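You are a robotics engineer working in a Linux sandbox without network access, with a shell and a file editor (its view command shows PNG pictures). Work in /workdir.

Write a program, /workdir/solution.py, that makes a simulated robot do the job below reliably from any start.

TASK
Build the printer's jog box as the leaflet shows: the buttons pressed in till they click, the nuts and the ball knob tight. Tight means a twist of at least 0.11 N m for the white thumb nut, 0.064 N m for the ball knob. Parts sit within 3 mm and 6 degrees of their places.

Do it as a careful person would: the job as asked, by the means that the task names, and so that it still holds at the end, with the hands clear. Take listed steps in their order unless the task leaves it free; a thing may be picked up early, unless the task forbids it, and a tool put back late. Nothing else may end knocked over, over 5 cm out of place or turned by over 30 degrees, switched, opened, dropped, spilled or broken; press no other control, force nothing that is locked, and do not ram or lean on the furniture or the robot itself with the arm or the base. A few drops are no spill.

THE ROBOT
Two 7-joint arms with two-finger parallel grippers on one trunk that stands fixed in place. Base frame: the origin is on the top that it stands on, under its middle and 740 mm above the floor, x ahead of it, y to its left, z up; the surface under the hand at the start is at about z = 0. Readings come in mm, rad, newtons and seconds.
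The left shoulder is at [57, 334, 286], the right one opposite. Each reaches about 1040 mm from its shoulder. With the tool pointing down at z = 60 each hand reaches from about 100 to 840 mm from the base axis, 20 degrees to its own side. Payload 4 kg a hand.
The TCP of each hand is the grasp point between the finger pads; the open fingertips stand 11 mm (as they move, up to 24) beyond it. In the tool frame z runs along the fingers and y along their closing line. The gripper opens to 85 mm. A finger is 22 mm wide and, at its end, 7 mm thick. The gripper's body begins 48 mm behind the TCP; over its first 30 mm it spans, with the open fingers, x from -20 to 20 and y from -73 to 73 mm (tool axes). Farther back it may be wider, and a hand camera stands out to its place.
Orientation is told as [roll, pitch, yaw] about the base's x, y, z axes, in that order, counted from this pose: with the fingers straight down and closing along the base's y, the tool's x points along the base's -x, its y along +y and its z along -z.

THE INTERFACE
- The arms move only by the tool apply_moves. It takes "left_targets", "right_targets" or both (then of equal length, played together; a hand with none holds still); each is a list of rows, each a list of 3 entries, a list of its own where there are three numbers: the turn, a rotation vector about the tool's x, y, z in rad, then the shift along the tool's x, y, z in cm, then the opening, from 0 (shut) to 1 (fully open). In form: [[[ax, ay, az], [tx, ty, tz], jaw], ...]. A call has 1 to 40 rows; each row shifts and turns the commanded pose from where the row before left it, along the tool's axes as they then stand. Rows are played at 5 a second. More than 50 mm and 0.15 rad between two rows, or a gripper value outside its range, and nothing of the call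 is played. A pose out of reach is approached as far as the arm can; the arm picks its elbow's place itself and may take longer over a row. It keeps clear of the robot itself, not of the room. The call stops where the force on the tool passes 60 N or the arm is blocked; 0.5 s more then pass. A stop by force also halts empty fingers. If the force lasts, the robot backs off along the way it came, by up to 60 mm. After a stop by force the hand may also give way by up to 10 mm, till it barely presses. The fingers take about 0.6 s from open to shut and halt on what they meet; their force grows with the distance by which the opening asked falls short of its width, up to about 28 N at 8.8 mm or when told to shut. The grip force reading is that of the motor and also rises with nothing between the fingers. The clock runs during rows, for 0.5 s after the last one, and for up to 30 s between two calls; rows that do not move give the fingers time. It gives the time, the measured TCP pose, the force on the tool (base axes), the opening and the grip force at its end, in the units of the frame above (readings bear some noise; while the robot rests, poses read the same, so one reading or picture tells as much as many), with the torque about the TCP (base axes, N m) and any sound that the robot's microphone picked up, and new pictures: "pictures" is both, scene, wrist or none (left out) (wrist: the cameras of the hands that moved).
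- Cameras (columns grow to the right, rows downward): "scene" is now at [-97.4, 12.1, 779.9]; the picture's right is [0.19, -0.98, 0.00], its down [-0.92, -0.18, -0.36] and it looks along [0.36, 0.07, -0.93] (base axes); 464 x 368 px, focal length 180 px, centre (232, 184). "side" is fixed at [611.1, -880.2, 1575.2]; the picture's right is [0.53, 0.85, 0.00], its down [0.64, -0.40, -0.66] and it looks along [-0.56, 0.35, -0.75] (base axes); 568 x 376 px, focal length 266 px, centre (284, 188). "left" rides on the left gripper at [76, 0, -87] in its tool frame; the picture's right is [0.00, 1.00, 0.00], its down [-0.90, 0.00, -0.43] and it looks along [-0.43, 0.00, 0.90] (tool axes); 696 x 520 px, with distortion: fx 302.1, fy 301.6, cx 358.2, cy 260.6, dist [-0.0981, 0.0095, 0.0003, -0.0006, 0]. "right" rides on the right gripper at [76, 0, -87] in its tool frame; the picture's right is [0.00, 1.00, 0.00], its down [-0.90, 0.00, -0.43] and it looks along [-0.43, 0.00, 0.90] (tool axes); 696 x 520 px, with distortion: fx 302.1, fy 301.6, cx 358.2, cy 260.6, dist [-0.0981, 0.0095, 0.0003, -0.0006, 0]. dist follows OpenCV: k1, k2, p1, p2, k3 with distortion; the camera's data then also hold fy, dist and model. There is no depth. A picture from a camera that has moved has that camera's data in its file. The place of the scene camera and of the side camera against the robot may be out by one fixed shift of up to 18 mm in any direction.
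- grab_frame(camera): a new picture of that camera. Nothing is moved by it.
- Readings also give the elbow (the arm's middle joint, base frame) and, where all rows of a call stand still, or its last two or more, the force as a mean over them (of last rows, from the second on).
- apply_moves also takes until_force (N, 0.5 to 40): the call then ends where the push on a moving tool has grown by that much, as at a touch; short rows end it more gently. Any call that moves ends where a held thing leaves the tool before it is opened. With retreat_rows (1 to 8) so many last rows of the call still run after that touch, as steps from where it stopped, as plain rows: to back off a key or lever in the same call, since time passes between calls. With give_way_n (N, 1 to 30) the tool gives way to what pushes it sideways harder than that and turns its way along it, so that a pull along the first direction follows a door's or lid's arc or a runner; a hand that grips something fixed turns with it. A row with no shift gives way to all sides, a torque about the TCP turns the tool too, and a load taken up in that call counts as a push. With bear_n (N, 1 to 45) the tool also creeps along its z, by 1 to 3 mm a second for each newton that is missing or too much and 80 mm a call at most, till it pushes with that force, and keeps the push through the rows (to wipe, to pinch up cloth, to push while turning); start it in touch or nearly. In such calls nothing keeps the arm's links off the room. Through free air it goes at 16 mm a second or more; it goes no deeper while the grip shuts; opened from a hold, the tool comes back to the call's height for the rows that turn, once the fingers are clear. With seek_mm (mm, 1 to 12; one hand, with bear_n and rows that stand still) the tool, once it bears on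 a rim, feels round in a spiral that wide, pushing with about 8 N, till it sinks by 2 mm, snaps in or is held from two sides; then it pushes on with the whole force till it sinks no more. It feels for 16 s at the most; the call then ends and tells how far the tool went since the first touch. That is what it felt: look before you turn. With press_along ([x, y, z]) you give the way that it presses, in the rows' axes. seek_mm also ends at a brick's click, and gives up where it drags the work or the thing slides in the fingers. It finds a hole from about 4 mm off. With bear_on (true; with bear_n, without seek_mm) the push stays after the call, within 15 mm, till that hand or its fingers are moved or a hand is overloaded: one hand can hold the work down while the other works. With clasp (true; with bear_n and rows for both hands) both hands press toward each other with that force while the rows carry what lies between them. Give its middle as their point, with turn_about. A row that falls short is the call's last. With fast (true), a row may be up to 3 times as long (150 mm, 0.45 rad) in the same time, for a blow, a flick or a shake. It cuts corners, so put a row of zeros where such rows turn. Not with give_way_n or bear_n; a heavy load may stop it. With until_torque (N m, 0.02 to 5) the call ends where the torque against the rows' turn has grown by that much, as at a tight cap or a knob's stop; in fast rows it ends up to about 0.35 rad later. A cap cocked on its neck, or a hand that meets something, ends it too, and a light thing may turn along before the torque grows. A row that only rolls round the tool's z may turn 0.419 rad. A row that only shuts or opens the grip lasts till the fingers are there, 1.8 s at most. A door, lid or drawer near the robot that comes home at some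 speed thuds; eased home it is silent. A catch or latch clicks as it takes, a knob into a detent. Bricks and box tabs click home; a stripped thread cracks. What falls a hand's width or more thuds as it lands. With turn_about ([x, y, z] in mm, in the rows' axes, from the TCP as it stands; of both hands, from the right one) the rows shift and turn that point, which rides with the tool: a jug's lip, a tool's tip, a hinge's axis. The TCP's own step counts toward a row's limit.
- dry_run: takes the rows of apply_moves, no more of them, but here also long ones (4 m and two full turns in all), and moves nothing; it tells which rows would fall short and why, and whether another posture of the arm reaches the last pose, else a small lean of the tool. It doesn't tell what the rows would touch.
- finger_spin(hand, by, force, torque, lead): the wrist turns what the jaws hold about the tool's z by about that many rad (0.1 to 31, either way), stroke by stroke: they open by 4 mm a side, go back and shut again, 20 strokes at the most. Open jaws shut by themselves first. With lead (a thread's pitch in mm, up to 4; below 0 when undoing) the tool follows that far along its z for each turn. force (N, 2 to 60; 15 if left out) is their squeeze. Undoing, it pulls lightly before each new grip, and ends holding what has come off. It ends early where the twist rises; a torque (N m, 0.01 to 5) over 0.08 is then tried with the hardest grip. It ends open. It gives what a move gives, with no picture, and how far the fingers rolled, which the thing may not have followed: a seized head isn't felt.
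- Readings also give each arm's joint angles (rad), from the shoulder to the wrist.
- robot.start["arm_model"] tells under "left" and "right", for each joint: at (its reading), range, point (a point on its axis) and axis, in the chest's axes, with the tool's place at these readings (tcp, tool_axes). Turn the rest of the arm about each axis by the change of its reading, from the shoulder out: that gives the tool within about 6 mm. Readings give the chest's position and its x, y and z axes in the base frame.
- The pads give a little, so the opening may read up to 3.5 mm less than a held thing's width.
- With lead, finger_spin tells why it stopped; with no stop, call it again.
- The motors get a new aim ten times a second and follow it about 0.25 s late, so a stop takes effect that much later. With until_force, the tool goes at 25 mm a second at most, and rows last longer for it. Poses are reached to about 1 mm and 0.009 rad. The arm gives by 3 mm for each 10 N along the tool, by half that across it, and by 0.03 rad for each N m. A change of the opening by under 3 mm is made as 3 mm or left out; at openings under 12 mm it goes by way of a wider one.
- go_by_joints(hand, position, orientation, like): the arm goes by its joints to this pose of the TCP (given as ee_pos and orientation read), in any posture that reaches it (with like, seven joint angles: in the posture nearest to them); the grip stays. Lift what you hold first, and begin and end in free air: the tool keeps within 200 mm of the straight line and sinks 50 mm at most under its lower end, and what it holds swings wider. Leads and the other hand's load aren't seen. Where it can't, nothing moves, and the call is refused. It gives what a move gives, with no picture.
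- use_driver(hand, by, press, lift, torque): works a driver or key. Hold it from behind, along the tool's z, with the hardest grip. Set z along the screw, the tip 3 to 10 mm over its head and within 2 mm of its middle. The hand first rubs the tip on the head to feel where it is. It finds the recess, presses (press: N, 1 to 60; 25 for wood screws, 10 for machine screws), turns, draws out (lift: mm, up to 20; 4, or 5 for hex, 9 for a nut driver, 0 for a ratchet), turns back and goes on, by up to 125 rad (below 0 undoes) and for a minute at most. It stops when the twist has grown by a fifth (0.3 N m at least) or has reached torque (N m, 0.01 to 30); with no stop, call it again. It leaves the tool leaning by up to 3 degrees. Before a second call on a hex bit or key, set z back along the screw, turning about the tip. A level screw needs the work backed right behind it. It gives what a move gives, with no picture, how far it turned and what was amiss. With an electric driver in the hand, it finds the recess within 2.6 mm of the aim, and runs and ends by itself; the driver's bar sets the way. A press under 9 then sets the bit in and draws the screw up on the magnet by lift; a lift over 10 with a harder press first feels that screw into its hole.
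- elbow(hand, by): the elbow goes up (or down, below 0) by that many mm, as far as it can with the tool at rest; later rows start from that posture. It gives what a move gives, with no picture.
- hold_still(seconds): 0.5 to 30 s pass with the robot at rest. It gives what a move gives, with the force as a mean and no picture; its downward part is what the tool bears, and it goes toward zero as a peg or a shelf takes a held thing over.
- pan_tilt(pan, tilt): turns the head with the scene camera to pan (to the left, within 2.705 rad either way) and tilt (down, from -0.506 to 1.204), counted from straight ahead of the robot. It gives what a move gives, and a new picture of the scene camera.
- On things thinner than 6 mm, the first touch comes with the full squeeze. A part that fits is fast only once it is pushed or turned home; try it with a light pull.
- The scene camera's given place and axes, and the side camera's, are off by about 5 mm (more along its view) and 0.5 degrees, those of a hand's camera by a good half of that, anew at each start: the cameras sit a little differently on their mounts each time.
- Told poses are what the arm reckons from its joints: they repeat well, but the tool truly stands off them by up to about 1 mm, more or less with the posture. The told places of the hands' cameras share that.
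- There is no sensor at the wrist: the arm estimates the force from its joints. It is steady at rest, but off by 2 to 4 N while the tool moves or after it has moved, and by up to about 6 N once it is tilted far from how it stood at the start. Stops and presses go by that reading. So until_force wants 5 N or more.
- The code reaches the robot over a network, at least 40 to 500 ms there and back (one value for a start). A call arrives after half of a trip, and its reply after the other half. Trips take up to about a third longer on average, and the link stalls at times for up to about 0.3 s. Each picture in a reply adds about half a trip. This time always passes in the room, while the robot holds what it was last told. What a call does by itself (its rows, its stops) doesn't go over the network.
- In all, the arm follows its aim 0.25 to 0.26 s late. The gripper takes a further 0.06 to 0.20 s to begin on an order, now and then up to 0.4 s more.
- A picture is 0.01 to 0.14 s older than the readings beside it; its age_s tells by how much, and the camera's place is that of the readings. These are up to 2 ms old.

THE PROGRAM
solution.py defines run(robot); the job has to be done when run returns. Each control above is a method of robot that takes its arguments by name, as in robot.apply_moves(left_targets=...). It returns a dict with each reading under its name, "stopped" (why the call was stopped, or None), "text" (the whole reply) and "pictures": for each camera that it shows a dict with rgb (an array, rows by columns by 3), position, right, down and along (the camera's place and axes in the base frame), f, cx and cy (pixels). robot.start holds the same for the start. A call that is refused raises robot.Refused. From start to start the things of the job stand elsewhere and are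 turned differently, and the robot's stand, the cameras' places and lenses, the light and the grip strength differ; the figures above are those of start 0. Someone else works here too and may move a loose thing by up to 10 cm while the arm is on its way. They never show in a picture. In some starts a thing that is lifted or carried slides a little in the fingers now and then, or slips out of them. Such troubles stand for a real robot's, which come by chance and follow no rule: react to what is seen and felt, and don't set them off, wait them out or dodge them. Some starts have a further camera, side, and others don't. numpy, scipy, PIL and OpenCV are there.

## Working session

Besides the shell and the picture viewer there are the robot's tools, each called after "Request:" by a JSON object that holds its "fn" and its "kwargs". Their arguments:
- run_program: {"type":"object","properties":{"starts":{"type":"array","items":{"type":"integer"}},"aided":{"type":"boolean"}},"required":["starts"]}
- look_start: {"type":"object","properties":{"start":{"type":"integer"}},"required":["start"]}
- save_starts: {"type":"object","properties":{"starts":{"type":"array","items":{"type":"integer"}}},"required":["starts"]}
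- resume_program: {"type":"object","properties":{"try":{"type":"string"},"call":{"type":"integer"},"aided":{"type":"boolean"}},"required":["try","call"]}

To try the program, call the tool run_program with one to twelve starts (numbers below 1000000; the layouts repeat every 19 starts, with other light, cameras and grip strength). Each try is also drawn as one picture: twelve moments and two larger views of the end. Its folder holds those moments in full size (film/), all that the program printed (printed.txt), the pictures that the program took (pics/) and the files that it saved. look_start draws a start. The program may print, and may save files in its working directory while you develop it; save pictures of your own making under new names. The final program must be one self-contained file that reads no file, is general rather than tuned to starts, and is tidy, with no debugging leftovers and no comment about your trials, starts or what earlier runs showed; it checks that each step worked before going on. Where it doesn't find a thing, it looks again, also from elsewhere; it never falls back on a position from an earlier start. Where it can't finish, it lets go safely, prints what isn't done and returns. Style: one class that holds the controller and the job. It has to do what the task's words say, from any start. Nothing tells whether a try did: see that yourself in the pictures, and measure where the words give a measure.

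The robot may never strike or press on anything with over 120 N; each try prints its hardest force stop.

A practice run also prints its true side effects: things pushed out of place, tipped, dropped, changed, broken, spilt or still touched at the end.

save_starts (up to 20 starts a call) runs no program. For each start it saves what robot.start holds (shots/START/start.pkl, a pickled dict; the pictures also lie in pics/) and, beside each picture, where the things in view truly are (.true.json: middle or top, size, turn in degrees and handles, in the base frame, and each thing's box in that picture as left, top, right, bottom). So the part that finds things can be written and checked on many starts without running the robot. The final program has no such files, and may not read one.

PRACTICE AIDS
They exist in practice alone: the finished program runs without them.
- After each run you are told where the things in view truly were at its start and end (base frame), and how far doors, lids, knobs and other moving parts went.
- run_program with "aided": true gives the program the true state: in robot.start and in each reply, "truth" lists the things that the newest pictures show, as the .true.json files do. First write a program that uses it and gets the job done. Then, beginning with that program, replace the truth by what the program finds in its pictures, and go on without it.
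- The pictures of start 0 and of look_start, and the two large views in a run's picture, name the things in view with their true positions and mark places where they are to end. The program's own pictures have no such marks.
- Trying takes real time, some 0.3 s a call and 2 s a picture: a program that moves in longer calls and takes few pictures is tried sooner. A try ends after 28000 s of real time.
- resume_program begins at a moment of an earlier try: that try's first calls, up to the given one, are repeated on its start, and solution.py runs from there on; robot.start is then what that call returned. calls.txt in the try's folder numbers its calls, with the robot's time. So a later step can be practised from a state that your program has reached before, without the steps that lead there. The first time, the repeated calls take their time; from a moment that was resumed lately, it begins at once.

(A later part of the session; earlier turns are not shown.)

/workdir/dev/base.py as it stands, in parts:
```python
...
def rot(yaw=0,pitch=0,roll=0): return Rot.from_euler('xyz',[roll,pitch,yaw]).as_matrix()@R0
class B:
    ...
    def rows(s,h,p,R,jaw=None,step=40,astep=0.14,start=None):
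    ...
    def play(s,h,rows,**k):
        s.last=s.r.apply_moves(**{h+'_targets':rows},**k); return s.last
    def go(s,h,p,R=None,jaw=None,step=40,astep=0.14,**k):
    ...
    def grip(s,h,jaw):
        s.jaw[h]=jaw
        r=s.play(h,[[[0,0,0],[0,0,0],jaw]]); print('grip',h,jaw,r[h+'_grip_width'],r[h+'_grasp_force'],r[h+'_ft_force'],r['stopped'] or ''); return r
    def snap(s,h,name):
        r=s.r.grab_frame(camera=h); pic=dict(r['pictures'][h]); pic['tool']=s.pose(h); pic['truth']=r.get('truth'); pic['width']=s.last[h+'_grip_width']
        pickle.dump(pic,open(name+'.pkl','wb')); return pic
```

Request:
{"fn": "run_program", "kwargs": {"starts": [0], "aided": true}}

```text
start 0: the program ran to its end; ended at 61 s after 60 calls; force stops 0; side effects: none; picture: runs/002_start0/film.png
truly, at the start (base frame, mm): joystick unit middle [267.0, 335.0, 47.0], turned 73.0 degrees; battery block middle [206.0, 297.0, 17.0], turned -177.0 degrees; button panel middle [407.0, 350.0, 33.0], turned -90.0 degrees; dust collar middle [462.0, -331.0, 6.0], turned -13.0 degrees; white thumb nut middle [408.0, -74.0, 15.0], turned 68.0 degrees; white thumb nut middle [452.0, -90.0, 15.0], turned 29.0 degrees; ball knob middle [501.0, -203.0, 15.0], turned 121.0 degrees; white push button middle [144.0, -44.0, 14.0], turned -134.0 degrees; green push button middle [296.0, -309.0, 14.0], turned -59.0 degrees; yellow push button middle [293.0, -135.0, 22.0], turned -49.0 degrees; black push button middle [170.0, -134.0, 14.0], turned -116.0 degrees; black push button middle [62.0, -104.0, 14.0], turned -149.0 degrees; stop button middle [254.0, -218.0, 28.0], turned 22.0 degrees; jog box leaflet middle [616.0, 109.0, 133.0], turned -91.0 degrees;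 jog box case middle [340.0, 100.0, 36.0], turned -90.0 degrees; jog box parts board middle [340.0, 100.0, 10.0], turned -90.0 degrees
truly, at the end (base frame, mm): joystick unit middle [267.0, 335.0, 47.0], turned 73.0 degrees; battery block middle [206.0, 297.0, 17.0], turned -177.0 degrees; radio module middle [155.0, 425.0, 7.0], turned -7.0 degrees; button panel middle [407.0, 350.0, 33.0], turned -90.0 degrees; dust collar middle [462.0, -331.0, 6.0], turned -13.0 degrees; white thumb nut middle [408.0, -74.0, 15.0], turned 68.0 degrees; white thumb nut middle [452.0, -90.0, 15.0], turned 29.0 degrees; ball knob middle [501.0, -203.0, 15.0], turned 121.0 degrees; white push button middle [144.0, -44.0, 14.0], turned -134.0 degrees; green push button middle [296.0, -309.0, 14.0], turned -59.0 degrees; yellow push button middle [293.0, -135.0, 22.0], turned -49.0 degrees; black push button middle [170.0, -134.0, 14.0], turned -116.0 degrees; black push button middle [62.0, -104.0, 14.0], turned -149.0 degrees; stop button middle [254.0, -218.0, 28.0], turned 22.0 degrees; jog box case middle [340.0, 100.0, 36.0], turned -90.0 degrees; jog box parts board middle [340.0, 100.0, 10.0], turned -90.0 degrees
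00] err [0.3 0.2 0.7] aerr [0.003 0.005 0.002] F [0.8, 0.4, 1.2] w 85.1 t 29.9 
go left [380  40 100] err [-0.7  0.8 -0.1] aerr [-0.001 -0.004 -0.005] F [0.9, 1.4, 2.1] w 85.1 t 32.3 
go left [420 350 110] err [-0.3 -0.3  0.4] aerr [0.002 0.005 0.001] F [0.4, 1.6, 1.7] w 85.1 t 35.4 
go left [440 400  70] err [-0.5 -0.6  0.2] aerr [ 0.001 -0.003  0.   ] F [0.8, 0.0, 0.8] w 85.1 t 36.7 
go left [300 335 110] err [ 0.9  0.5 -0.6] aerr [ 0.    -0.003  0.002] F [-0.4, 1.5, 1.1] w 85.1 t 39.0 
go left [240 297  60] err [27.3 16.6 22.8] aerr [0.    0.002 0.   ] F [0.3, 2.1, 1.3] w 85.1 t 41.2 
go left [230 420 150] err [ 0.6  0.2 -0.1] aerr [-0.004 -0.001 -0.   ] F [2.0, 0.3, 1.8] w 85.1 t 42.8 
go left [350 400 250] err [-1.2  0.1 -0.5] aerr [0.    0.    0.002] F [0.8, 0.6, 1.9] w 85.1 t 45.1 
go right [440 -80  60] err [ 1.1 -0.4 -0.5] aerr [-0.002  0.002  0.   ] F [-1.2, -1.2, 1.2] w 85.1 t 47.5 
go right [ 440 -203  100] err [-0.6 -0.5  0.7] aerr [ 0.004 -0.002  0.   ] F [-2.2, 0.4, -0.7] w 85.1 t 49.1 
go right [ 490 -331   60] err [-0.3  0.9 -0.3] aerr [0.    0.    0.002] F [-2.1, -1.7, 1.1] w 85.1 t 51.4 
go right [ 280 -218   80] err [0.1 0.6 0. ] aerr [-0.004 -0.005 -0.   ] F [1.4, -1.3, -0.2] w 85.1 t 53.4 
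go right [ 320 -135   70] err [ 1.5 -1.5  0.8] aerr [-0.001  0.005 -0.009] F [-0.5, -1.8, 0.5] w 85.1 t 55.5 
go right [ 200 -134   70] err [-0.1  0.7 -1.1] aerr [0. 0. 0.] F [-0.1, -2.5, 0.3] w 85.1 t 57.8 
go right [ 200 -134  200] err [0.6 0.  0.8] aerr [ 0.004 -0.003  0.004] F [-0.5, -1.2, -1.1] w 85.1 t 59.4 
go right [ 150 -100  120] err [-0.8 -0.1  0.2] aerr [0.    0.    0.003] F [0.5, -0.8, 0.6] w 85.1 t 60.9 
t: 60.9
left_ee_pos: [348.7, 400.1, 249.5]
left_orientation: [0.002, 0.002, 0.0]
left_ft_force: [0.6, 0.5, 1.9]
left_moment: [-0.11, 0.27, 0.08]
left_grip_width: 85.1
left_grasp_force: 0.0
left_joint angles: [-1.29, 0.82, -1.878, 1.984, 0.773, 1.501, 2.354]
left_elbow: [131.1, 625.9, 576.9]
right_ee_pos: [149.2, -100.1, 120.2]
right_orientation: [0.0, 0.0, 0.003]
right_ft_force: [0.5, -0.8, 0.6]
right_moment: [0.27, 0.14, 0.18]
right_grip_width: 85.1
right_grasp_force: 0.0
right_joint angles: [0.721, 0.248, -0.557, 2.381, 0.246, 0.562, 1.672]
right_elbow: [139.0, -268.8, 695.1]
right joints allow a turn about the tool's z of: [6.109, -2.967]
chest position: [-0.2, 0.1, 285.7]
chest axes: [[1.0, 0.0, 0.0], [0.0, 1.0, 0.0], [0.0, 0.0, 1.0]]
head pan, tilt: [0.192, 1.201]
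dict_keys(['stopped', 'text', 'taken', 'truth', 'pictures']) taken
```

```bash
cd /workdir; ls runs/002_start0 runs/002_start0/pics | head -70; head -c 3500 runs/002_start0/printed.txt | tail -c 1800; cat runs/002_start0/calls.txt | head -8; python3 -c "
import pickle
from PIL import Image
d='runs/002_start0/'
import glob
f=glob.glob(d+'**/leaf0.pkl',recursive=True); print(f)
"
```

```text
runs/002_start0:
L0.pkl
L1.pkl
L2.pkl
L3.pkl
L4.pkl
L5.pkl
L6.pkl
L7.pkl
R0.pkl
R1.pkl
R2.pkl
R3.pkl
R4.pkl
R5.pkl
R6.pkl
R7.pkl
calls.txt
film
film.png
leaf0.pkl
leaf1.pkl
leaf10.pkl
leaf11.pkl
leaf2.pkl
leaf3.pkl
leaf4.pkl
leaf5.pkl
leaf6.pkl
leaf7.pkl
leaf8.pkl
leaf9.pkl
pics
printed.txt
solution.py

runs/002_start0/pics:
000_left.json
000_left.png
000_right.json
000_right.png
000_scene.json
000_scene.png
000_side.json
000_side.png
003_left.json
003_left.png
006_left.json
006_left.png
008_left.json
008_left.png
010_left.json
010_left.png
013_left.json
013_left.png
015_left.json
015_left.png
017_left.json
017_left.png
020_left.json
020_left.png
022_left.json
022_left.png
024_left.json
024_left.png
026_left.json
026_left.png
029_left.json
029_left.png
032_left.json
e': 'stop button', 'centre': [254.0, -218.0, 28.0], 'size': [31.0, 31.0, 40.0], 'yaw': 22.0, 'tilt': 0, 'foot_top_z': [8.0, 49.0]}, {'name': 'jog box leaflet', 'centre': [616.0, 109.0, 133.0], 'size': [420.0, 193.0, 265.0], 'yaw': -91.0, 'tilt': 0, 'foot_top_z': [0.0, 265.0]}, {'name': 'jog box case', 'centre': [340.0, 100.0, 36.0], 'size': [220.0, 130.0, 57.0], 'yaw': -90.0, 'tilt': 0, 'foot_top_z': [8.0, 65.0]}, {'name': 'jog box parts board', 'centre': [340.0, 100.0, 10.0], 'size': [740.0, 290.0, 20.0], 'yaw': -90.0, 'tilt': 0, 'foot_top_z': [0.0, 20.0]}]
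go right [ 400 -300  300] err [-0.8 -0.3 -0.8] aerr [ 0.004 -0.002  0.002] F [-1.0, 0.8, -0.6] w 85.1 t 1.6 
go left [500 205 290] err [-0.4 -0.5  0.1] aerr [0.004 0.001 0.003] F [1.5, 2.5, 2.4] w 85.1 t 3.7 
go left [500  20 290] err [-1.   0.2 -0.5] aerr [-0.001  0.    -0.003] F [-0.7, 3.4, 1.2] w 85.1 t 5.5 
go left [430 205 200] err [-0.1  0.8  0.1] aerr [-0.005 -0.001 -0.007] F [0.8, 2.5, 1.3] w 85.1 t 7.5 
go left [430  20 200] err [ 2.  -1.3 -0.6] aerr [0.004 0.003 0.003] F [1.2, 3.4, 0.8] w 85.1 t 9.3 
go left [540 215 290] err [-0.8  0.4  0.1] aerr [ 0.001 -0.003  0.003] F [-0.6, 3.7, 1.4] w 85.1 t 12.2 
go left [540 110 290] err [-0.9  0.1 -0.2] aerr [ 0.001 -0.003  0.003] F [1.1, 2.8, 1.6] w 85.1 t 13.7 
go left [540   0 290] err [0.  0.7 1.5] aerr [-0.001  0.006 -0.006] F [1.1, 2.9, 0.9] w 85.1 t 15.8 
go left [480 215 200] err [ 0.5 -0.6 -0.9] aerr [-0.001  0.001  0.003] F [0.7, 3.2, 1.3] w 85.1 t 18.7 
go left [480 110 200] err [-0.7 -0.8 -0.4] aerr [-0.     0.001  0.004] F [0.4, 2.7, 1.6] w 85.1 t 20.1 
go left [480   0 200] err [-0.9  0.6 -0.4] aerr [ 0.002 -0.005 -0.005] F [0.1, 4.0, 1.4] w 85.1 t 21.4 
go left [450  30 140] err [0.1 0.  0.5] aerr [-0.004 -0.005 -0.001] F [1.8, 1.2, 2.8] w 85.1 t 221 1.6 s apply_moves
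2 3.7 s apply_moves
3 3.8 s grab_frame
4 5.5 s apply_moves
5 5.6 s grab_frame
6 7.5 s apply_moves
7 7.6 s grab_frame
8 9.3 s apply_moves
['runs/002_start0/leaf0.pkl']
```

```bash
cd /workdir; cat > dev/mont.py <<'EOF'
import sys,pickle
from PIL import Image
import numpy as np
def mont(ims,out,cols=2):
    ims=[Image.fromarray(i) if isinstance(i,np.ndarray) else i for i in ims]
    w=max(i.size[0] for i in ims);h=max(i.size[1] for i in ims)
    W=Image.new('RGB',(w*cols,h*((len(ims)+cols-1)//cols)))
    for i,im in enumerate(ims): W.paste(im,(w*(i%cols),h*(i//cols)))
    W.save(out)
def load(f):
    if f.endswith('pkl'): return pickle.load(open(f,'rb'))['rgb']
    return np.array(Image.open(f).convert('RGB'))
if __name__=='__main__':
    out,cols,scale=sys.argv[1],int(sys.argv[2]),float(sys.argv[3])
    ims=[Image.fromarray(load(f)).rotate(180) for f in sys.argv[4:]]
    mont([i.resize((int(i.size[0]*scale),int(i.size[1]*scale)),Image.LANCZOS) for i in ims],out,cols)
EOF
d=runs/002_start0; python3 dev/mont.py /tmp/a.png 2 1.4 $d/leaf{4,6,7,9}.pkl;python3 dev/mont.py /tmp/b.png 2 1.4 $d/leaf{5,8,10,11}.pkl
```

```text
(no output)
```

View /tmp/a.png

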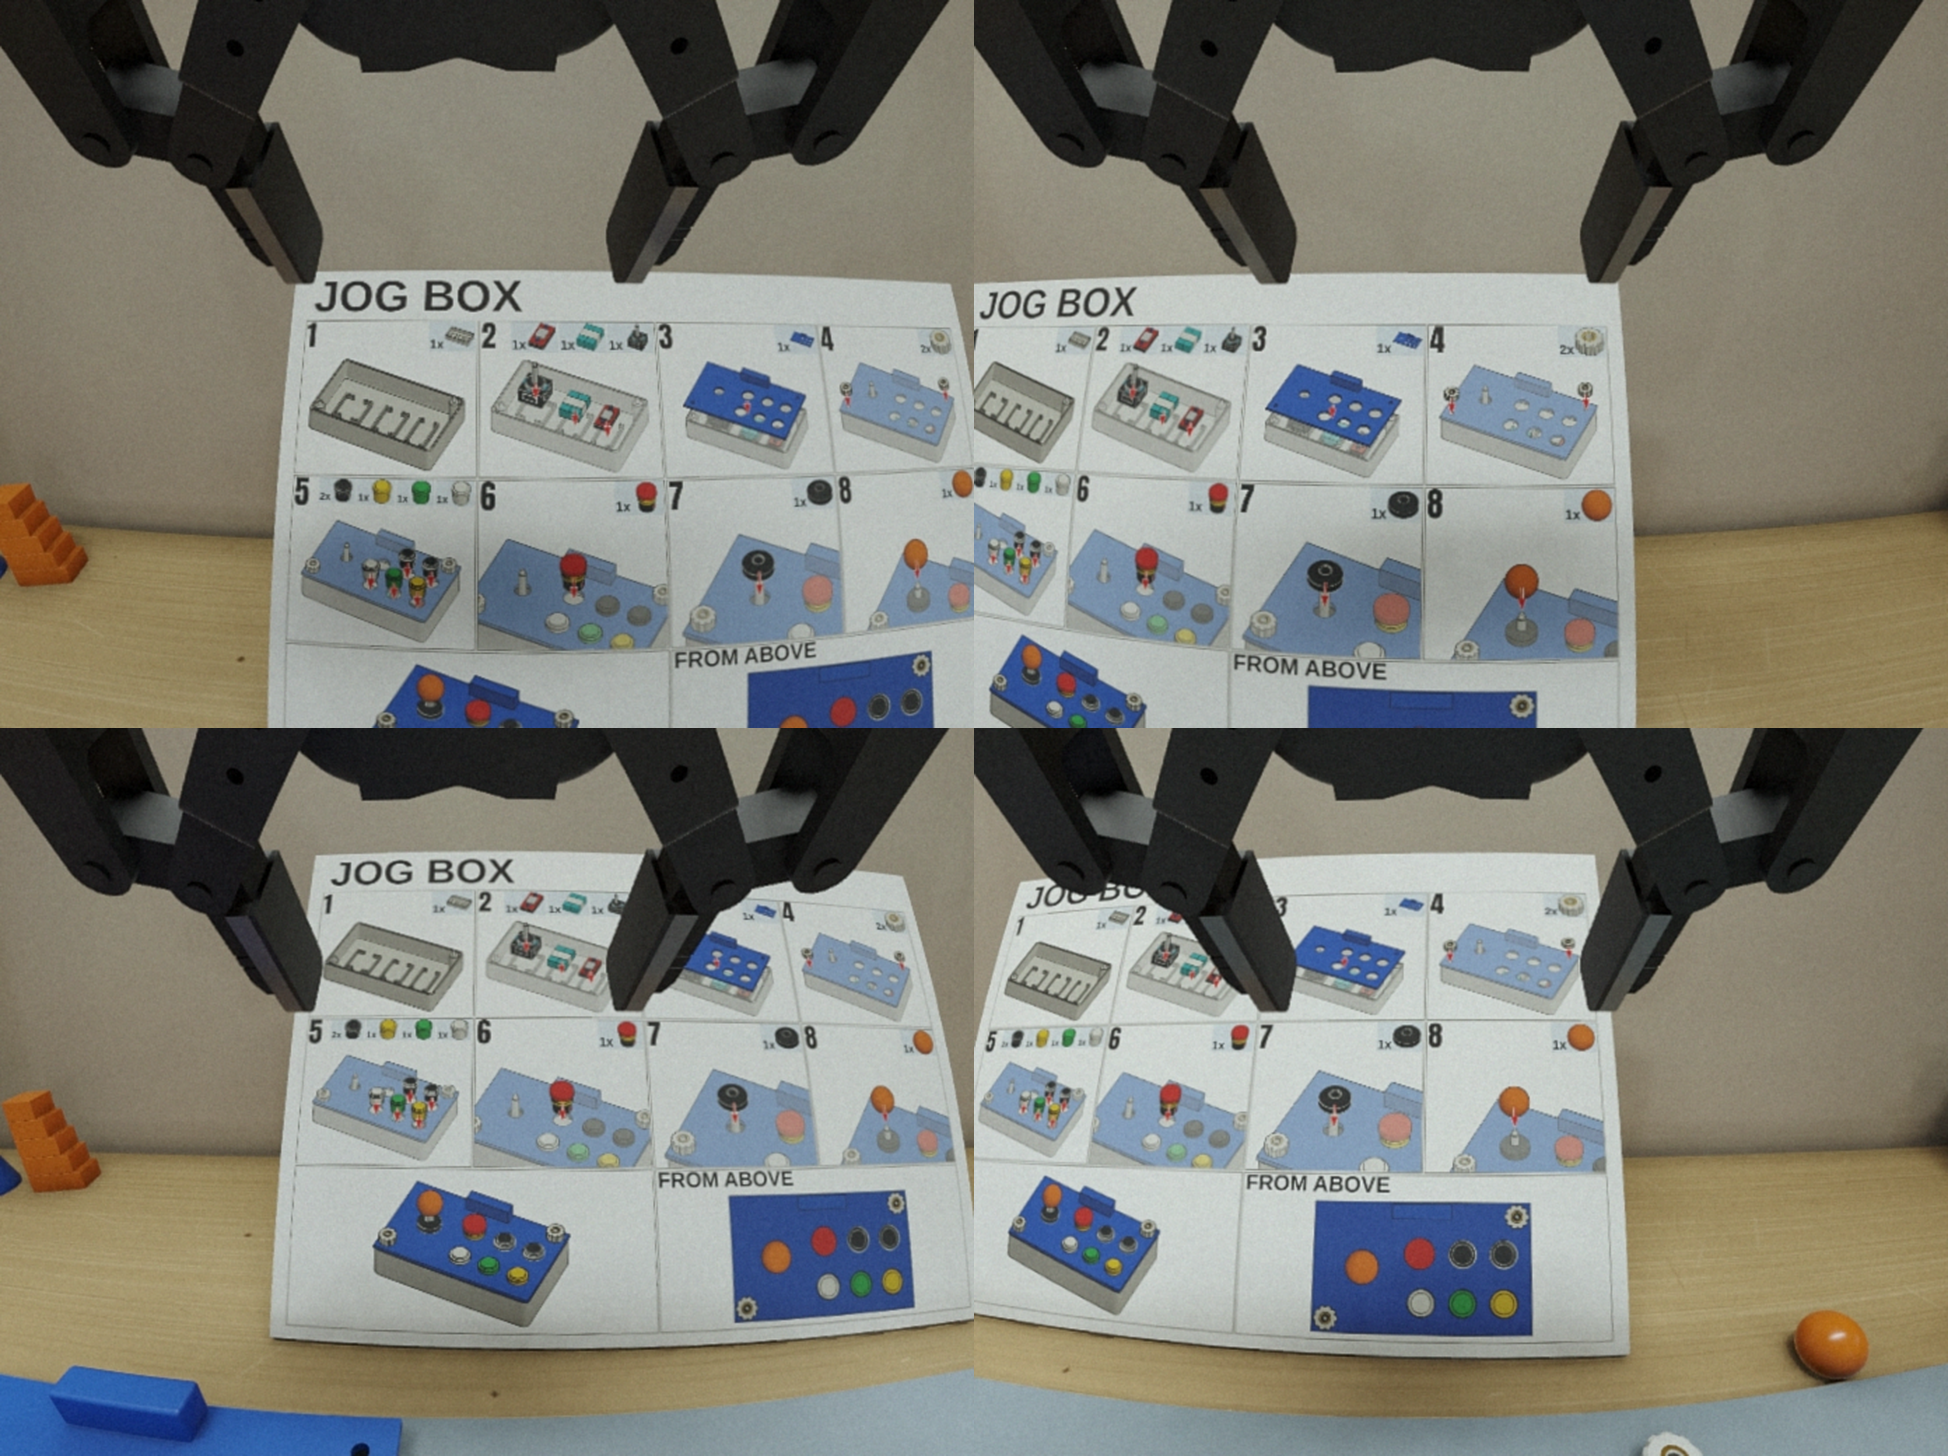

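```bash
cd /workdir; d=runs/002_start0; python3 dev/mont.py /tmp/a.png 2 1.4 $d/L{0,3,5,7}.pkl;python3 dev/mont.py /tmp/b.png 2 1.4 $d/R{0,2,3,5}.pkl; python3 -c "
import sys; sys.path.insert(0,'dev')
from mont import *
d='runs/002_start0/'
a=Image.fromarray(load(d+'leaf4.pkl')).rotate(180).crop((335,225,475,345)).resize((840,720),Image.BICUBIC)
b=Image.fromarray(load(d+'leaf5.pkl')).rotate(180).crop((200,225,340,345)).resize((840,720),Image.BICUBIC)
mont([a,b],'/tmp/c.png')
"
```

```text
(no output)
```

View /tmp/a.png

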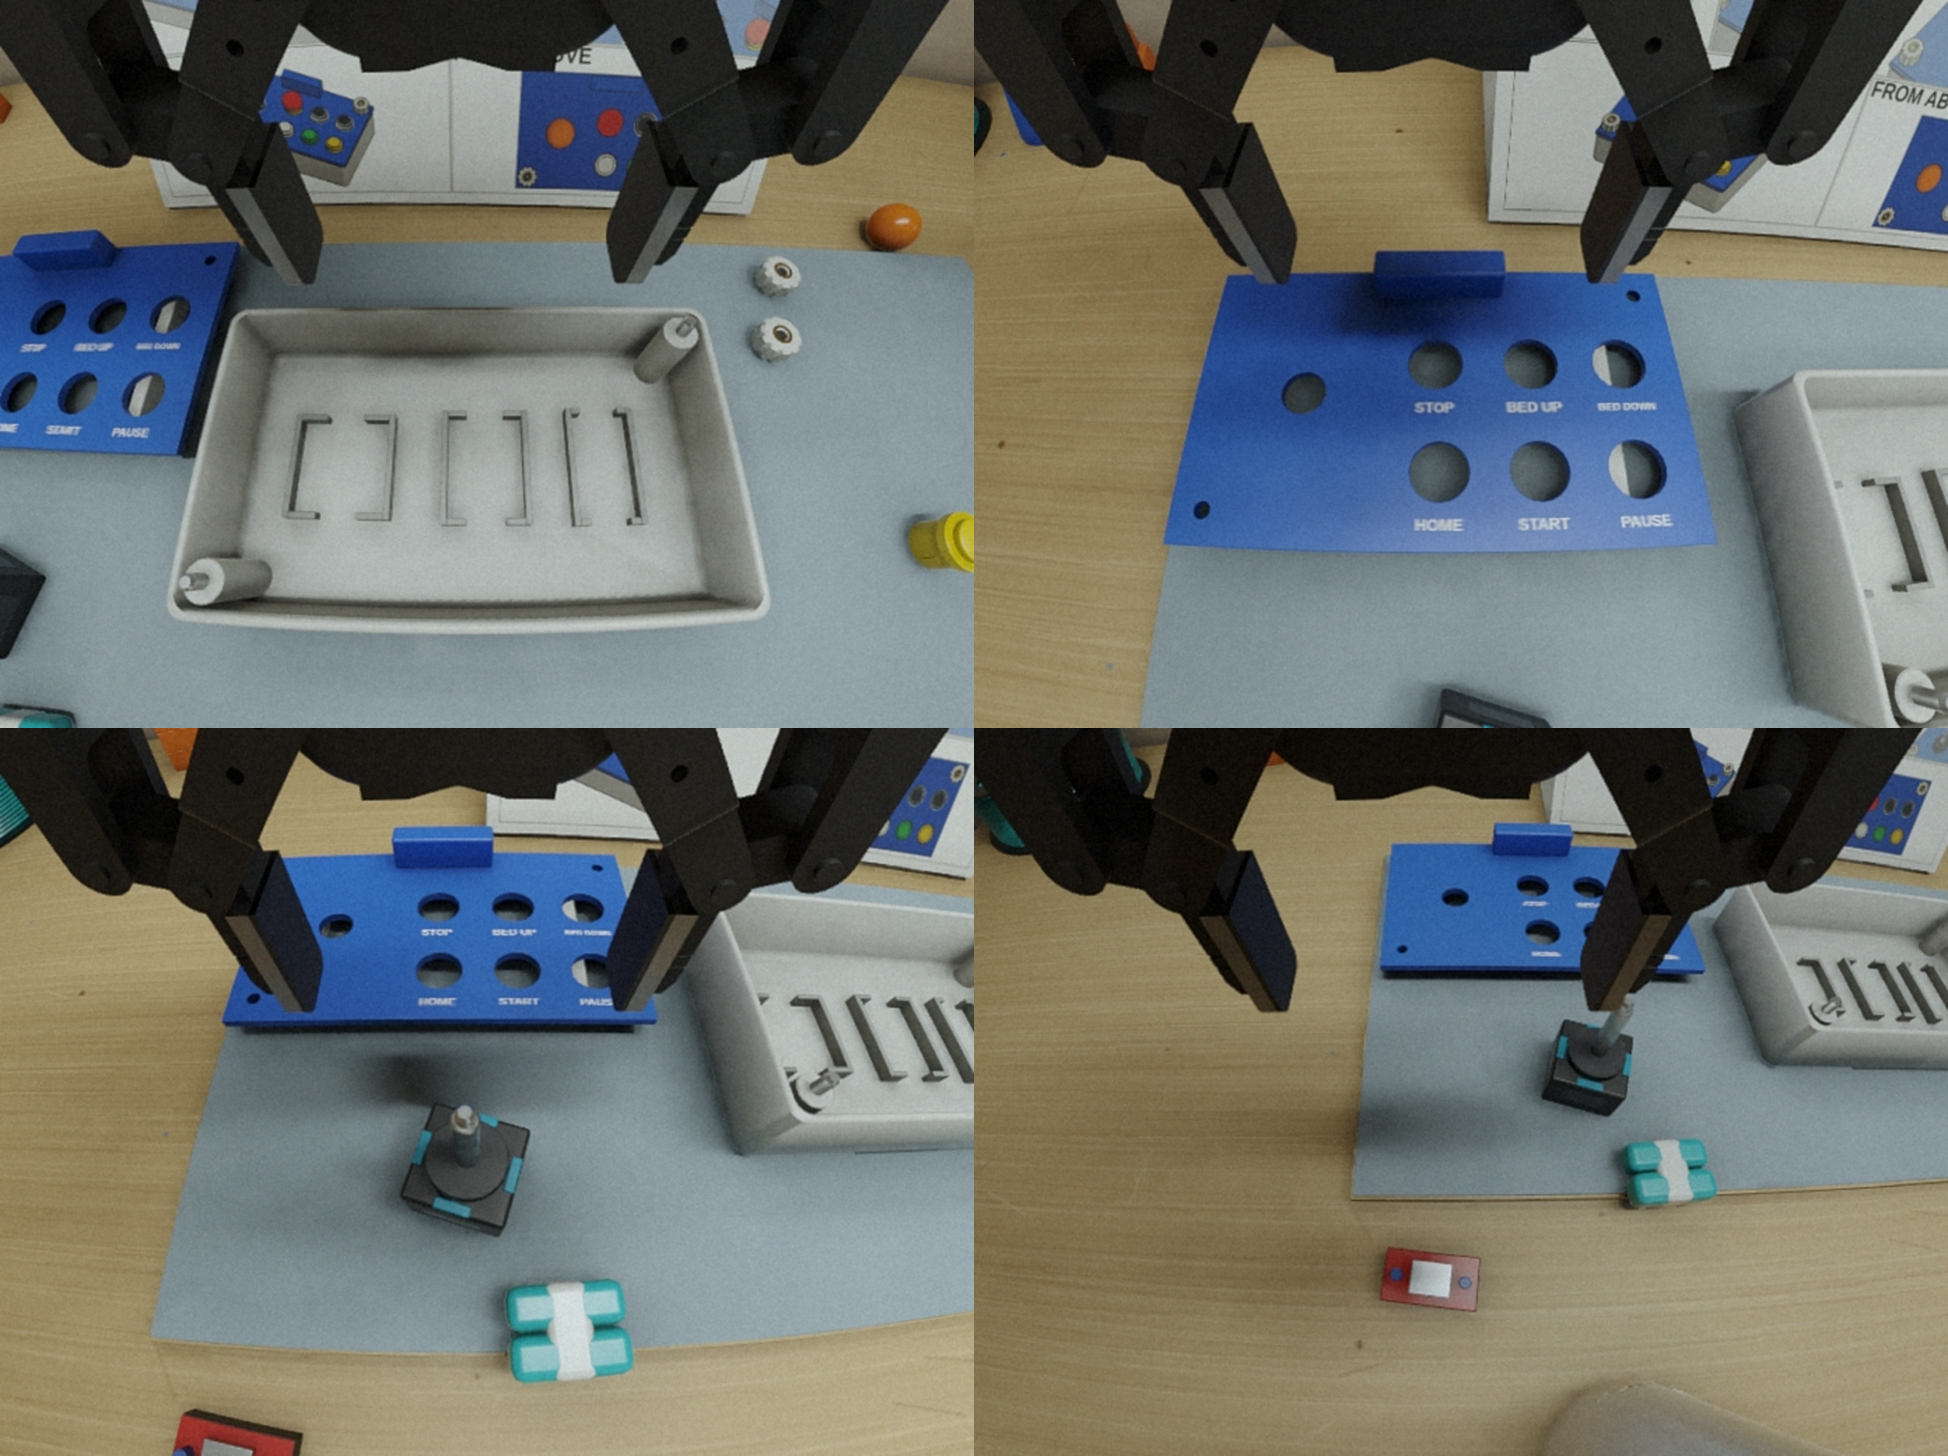

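View /tmp/b.png

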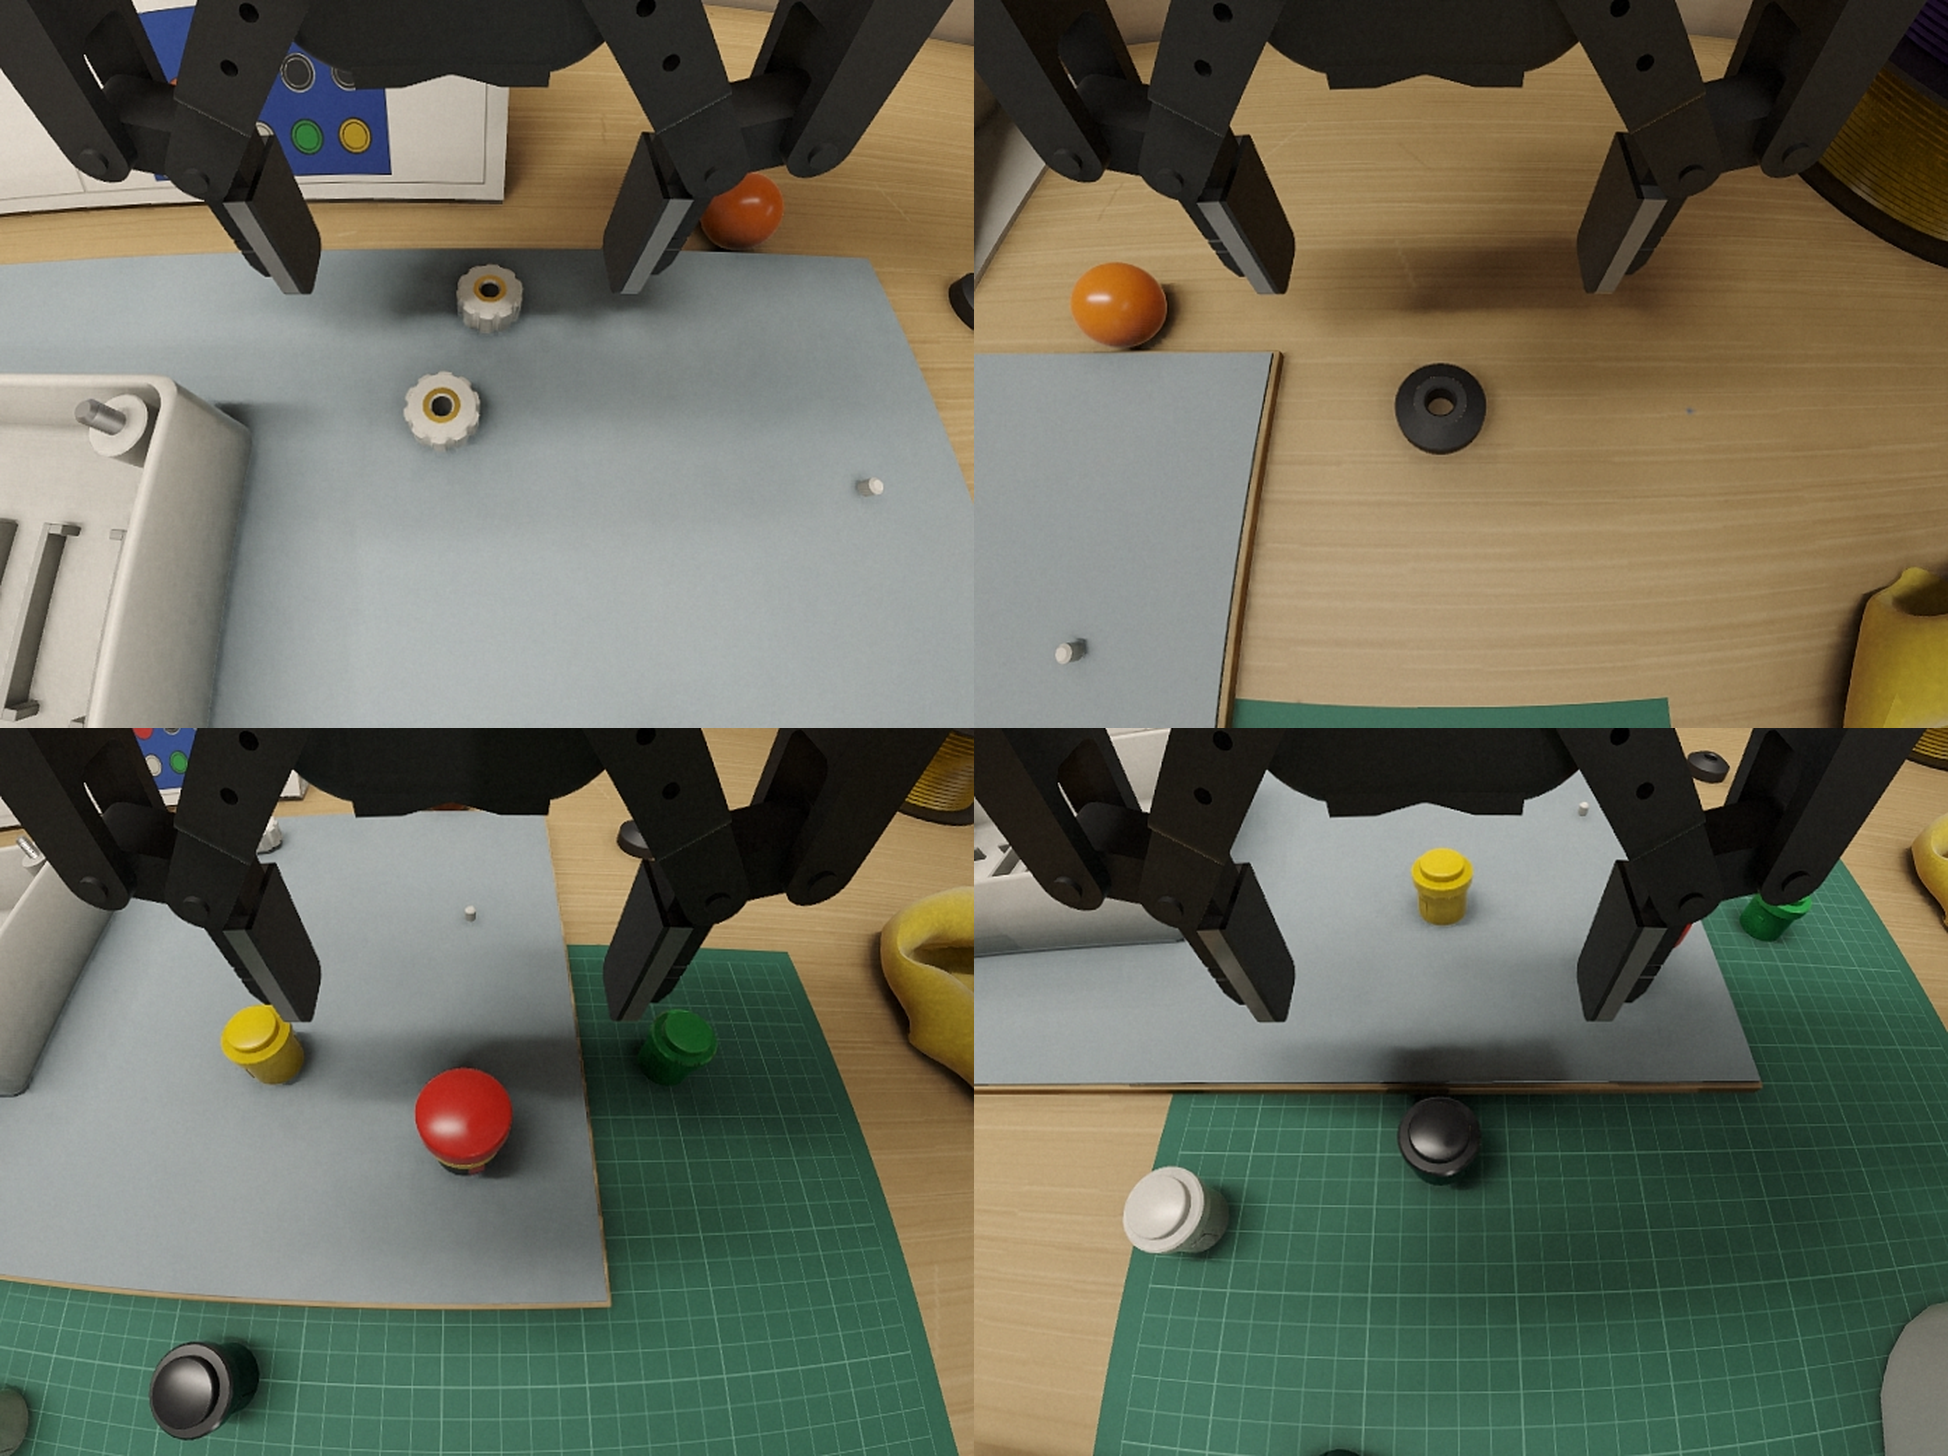

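View /tmp/c.png

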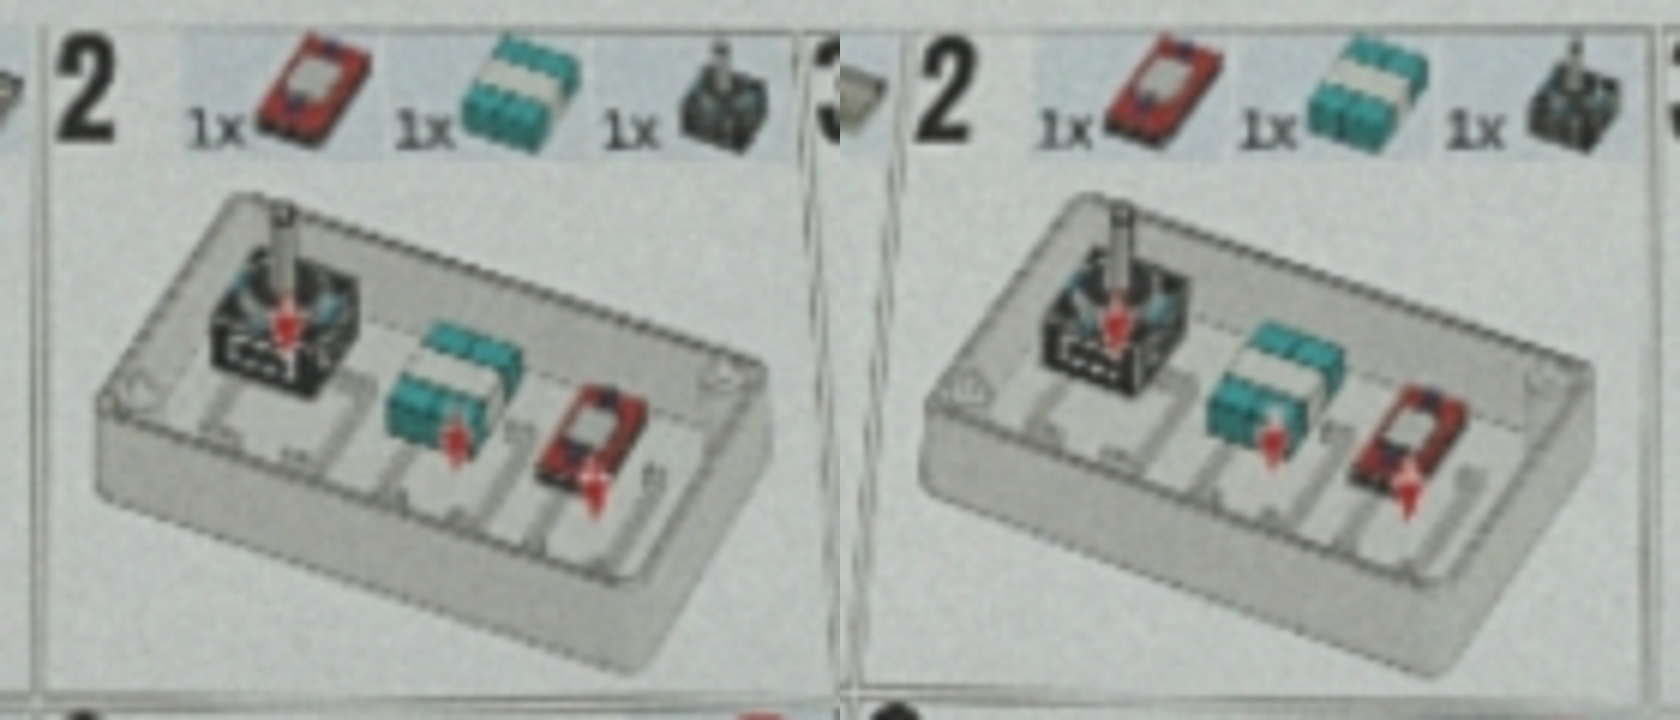

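```bash
cd /workdir
cat > dev/e2.py <<'EOF'
def run(robot):
    b=B(robot); h='left'
    b.go('right',[400,-300,300],rot())
    b.go(h,[270,210,150],rot())
    Z=[0,0,0]
    def show(t,r): print(t,r[h+'_ee_pos'],r[h+'_orientation'],r[h+'_ft_force'],r['t'],r['stopped'])
    for i in range(2): show('zero',b.play(h,[[Z,Z,1.0]]))
    for d in [0.02,0.02,0.02,0.02,0.02,-0.02,-0.02,-0.02,-0.02,-0.02,0.05,0.05,-0.05,-0.05,0.1,-0.1,0.2,-0.2]: show('y%.2f'%d,b.play(h,[[Z,[0,d,0],1.0]]))
    for d in [0.03,0.03,0.03,-0.03,-0.03,-0.03]: show('z%.2f'%d,b.play(h,[[Z,[0,0,d],1.0]]))
    for d in [0.003,0.003,0.003,-0.003,-0.003,-0.003]: show('rz%.3f'%d,b.play(h,[[[0,0,d],Z,1.0]]))
    show('hold',robot.hold_still(seconds=2))
    b.go(h,[300,330,150],rot())
    print(robot.dry_run(left_targets=b.rows(h,[200,300,40],rot(),step=1000,astep=10)))
    print(robot.dry_run(left_targets=b.rows(h,[400,300,40],rot(),step=1000,astep=10)))
    print(robot.dry_run(left_targets=b.rows(h,[400,300,140],rot(3),step=1000,astep=10)))
    print(robot.dry_run(left_targets=b.rows(h,[400,300,140],rot(-3),step=1000,astep=10)))
    print(robot.dry_run(right_targets=b.rows('right',[40,244,240],rot(1.5),step=1000,astep=10)))
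    # finger tip reach at several openings, on bare table
    b.go(h,[430,560,150],rot())
    for w in [85,70,55,40,25,12,0]:
        b.go(h,[430,560,32],rot(),jaw=w/85); b.grip(h,w/85)
        r=b.go(h,[430,560,5],rot(),step=1.0,until_force=6)
        if w==85: print(r['text'])
        show('tip %d'%w,r); show('  still',b.play(h,[[Z,Z,w/85]]*3))
        b.go(h,[430,560,60],rot()); b.snap(h,'fing%d'%w)
    b.go(h,[430,450,150],rot())
    def touch(name,x,y,z0,z1):
        b.go(h,[x,y,150],rot());b.go(h,[x,y,z0+25],rot()); r=b.go(h,[x,y,z1+24],rot(),step=1.0,until_force=6); show(name,r); b.go(h,[x,y,150],rot())
    touch('board',300,250,14,-5)
    touch('panel',407,330,32,12)
    touch('floor',340,155,22,2)
    touch('rib',340,132,26,6)
    touch('rim',403,100,66,40)
    b.grip(h,1.0)
    i=0
    for yaw in [0,1.0,-1.0,2.0,-2.0]:
        for z,c in [(130,[340,100]),(130,[407,350]),(220,[370,220])]:
            d=np.array([np.cos(yaw),np.sin(yaw)])
            b.go(h,[*(c+d*(76-0.2*(z+87))),z],rot(yaw)) if yaw!=-2.0 or i%3 else (b.go(h,[380,220,220],rot(0)),b.go(h,[*(c+d*(76-0.2*(z+87))),z],rot(yaw)))
            b.snap(h,'cal%d'%i); i+=1
    b.go(h,[330,335,200],rot(0))
    for i,yaw in enumerate([0,-1.57,-3.0,0,1.57]):
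        d=np.array([np.cos(yaw),np.sin(yaw)])
        b.go(h,[*(np.array([267,335])-d*20),125],rot(yaw,-0.25)); b.snap(h,'joy%d'%i)
EOF
cat dev/base.py dev/e2.py > solution.py
```

```text
(no output)
```

Request:
{"fn": "run_program", "kwargs": {"starts": [0]}}

```text
start 0: the program ran to its end; ended at 185 s after 148 calls; force stops 0; side effects: none; picture: runs/003_start0/film.png
truly, at the start (base frame, mm): joystick unit middle [267.0, 335.0, 47.0], turned 73.0 degrees; battery block middle [206.0, 297.0, 17.0], turned -177.0 degrees; button panel middle [407.0, 350.0, 33.0], turned -90.0 degrees; dust collar middle [462.0, -331.0, 6.0], turned -13.0 degrees; white thumb nut middle [408.0, -74.0, 15.0], turned 68.0 degrees; white thumb nut middle [452.0, -90.0, 15.0], turned 29.0 degrees; ball knob middle [501.0, -203.0, 15.0], turned 121.0 degrees; white push button middle [144.0, -44.0, 14.0], turned -134.0 degrees; green push button middle [296.0, -309.0, 14.0], turned -59.0 degrees; yellow push button middle [293.0, -135.0, 22.0], turned -49.0 degrees; black push button middle [170.0, -134.0, 14.0], turned -116.0 degrees; black push button middle [62.0, -104.0, 14.0], turned -149.0 degrees; stop button middle [254.0, -218.0, 28.0], turned 22.0 degrees; jog box leaflet middle [616.0, 109.0, 133.0], turned -91.0 degrees; jog box case middle [340.0, 100.0, 36.0], turned -90.0 degrees; jog box parts board middle [340.0, 100.0, 10.0], turned -90.0 degrees
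truly, at the end (base frame, mm): joystick unit middle [267.0, 335.0, 47.0], turned 73.0 degrees; battery block middle [206.0, 297.0, 17.0], turned -177.0 degrees; radio module middle [155.0, 425.0, 7.0], turned -7.0 degrees; button panel middle [407.0, 350.0, 33.0], turned -90.0 degrees; dust collar middle [462.0, -331.0, 6.0], turned -13.0 degrees; white thumb nut middle [408.0, -74.0, 15.0], turned 68.0 degrees; white thumb nut middle [452.0, -90.0, 15.0], turned 29.0 degrees; ball knob middle [501.0, -203.0, 15.0], turned 121.0 degrees; white push button middle [144.0, -44.0, 14.0], turned -134.0 degrees; green push button middle [296.0, -309.0, 14.0], turned -59.0 degrees; yellow push button middle [293.0, -135.0, 22.0], turned -49.0 degrees; black push button middle [170.0, -134.0, 14.0], turned -116.0 degrees; black push button middle [62.0, -104.0, 14.0], turned -149.0 degrees; stop button middle [254.0, -218.0, 28.0], turned 22.0 degrees; jog box case middle [340.0, 100.0, 36.0], turned -90.0 degrees; jog box parts board middle [340.0, 100.0, 10.0], turned -90.0 degrees
.1, 3.2, 0.4] w 0.0 t 130.3 
grip left 1.0 85.1 0.2 [1.4, 1.5, 0.9] 
go left [372.6 100.  130. ] err [0.  0.1 0.2] aerr [-0.002 -0.004  0.002] F [0.2, 1.2, 2.9] w 85.1 t 132.7 
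go left [439.6 350.  130. ] err [ 1.   0.7 -0.2] aerr [-0.002  0.    -0.002] F [1.0, 0.9, 1.0] w 85.1 t 134.9 
go left [384.6 220.  220. ] err [-0.2 -1.7 -0.1] aerr [ 0.005 -0.    -0.003] F [0.8, 1.9, 1.6] w 85.1 t 136.8 
go left [357.6 127.4 130. ] err [-0.   0.4  0.1] aerr [-0.002  0.006 -0.   ] F [0.5, 1.1, 3.2] w 85.1 t 139.2 
go left [424.6 377.4 130. ] err [0.2 0.5 0.3] aerr [ 0.001 -0.003  0.005] F [-0.1, 1.3, 2.9] w 85.1 t 141.5 
go left [377.9 232.3 220. ] err [-1.2 -0.8  0.9] aerr [ 0.001 -0.003 -0.002] F [0.7, 1.4, 2.0] w 85.1 t 143.4 
go left [357.6  72.6 130. ] err [ 0.2  0.2 -1. ] aerr [-0.007  0.007 -0.003] F [1.2, 2.8, 3.7] w 85.1 t 147.2 
go left [424.6 322.6 130. ] err [-0.7  1.1  1.8] aerr [-0.002 -0.001  0.   ] F [1.1, 0.7, 1.6] w 85.1 t 149.4 
go left [377.9 207.7 220. ] err [-0.4 -2.2 -1.2] aerr [ 0.007 -0.002 -0.   ] F [0.9, 1.8, 1.3] w 85.1 t 151.1 
go left [326.4 129.6 130. ] err [1.3 1.  0.4] aerr [0.    0.004 0.003] F [1.0, 1.8, 2.0] w 85.1 t 156.3 
go left [393.4 379.6 130. ] err [0.5 0.5 0.5] aerr [-0.002 -0.003  0.   ] F [0.4, 0.7, 1.4] w 85.1 t 158.6 
go left [363.9 233.3 220. ] err [-1.2 -0.7  0.3] aerr [ 0.002 -0.005 -0.002] F [-0.2, 2.7, 1.0] w 85.1 t 160.5 
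go left [380 220 220] err [ 0.2  0.5 -0.2] aerr [-0.    -0.001 -0.002] F [-0.4, 2.3, 2.1] w 85.1 t 164.3 
go left [326.4  70.4 130. ] err [-0.1 -0.9  0. ] aerr [-0.002  0.003  0.003] F [0.7, 2.3, 1.7] w 85.1 t 168.1 
go left [393.4 320.4 130. ] err [ -50.5 -184.2   -0.2] aerr [-0.005  0.001  0.005] F [0.1, -0.4, 1.8] w 85.1 t 169.3 
go left [363.9 206.7 220. ] err [-21.1 -65.5 -82. ] aerr [-0.002 -0.004  0.003] F [0.5, 0.8, 0.9] w 85.1 t 170.2 
go left [330 335 200] err [-1.   0.  -0.1] aerr [-0.     0.002  0.005] F [0.1, 0.1, 0.8] w 85.1 t 174.0 
go left [247. 335. 125.] err [27.6 -0.1 25.4] aerr [0.005 0.081 0.003] F [1.8, 2.5, 2.0] w 85.1 t 176.1 
go left [267. 355. 125.] err [ 0.9 -0.9 -0.3] aerr [-0.008  0.002  0.   ] F [-0.2, 0.8, 3.2] w 85.1 t 180.5 
go left [286.8 337.8 125. ] err [-19.   15.3  -0.3] aerr [-0.002  0.006  1.367] F [0.1, 1.5, 2.0] w 85.1 t 181.5 
go left [247. 335. 125.] err [14.5 13.4 -0.1] aerr [-1.000e-03  3.000e-03 -1.142e+00] F [-0.4, 2.4, 0.8] w 85.1 t 183.4 
go left [267. 315. 125.] err [-4.3 33.3  0.4] aerr [-0.009 -0.003 -2.684] F [-1.2, 1.0, 0.5] w 85.1 t 184.8
```

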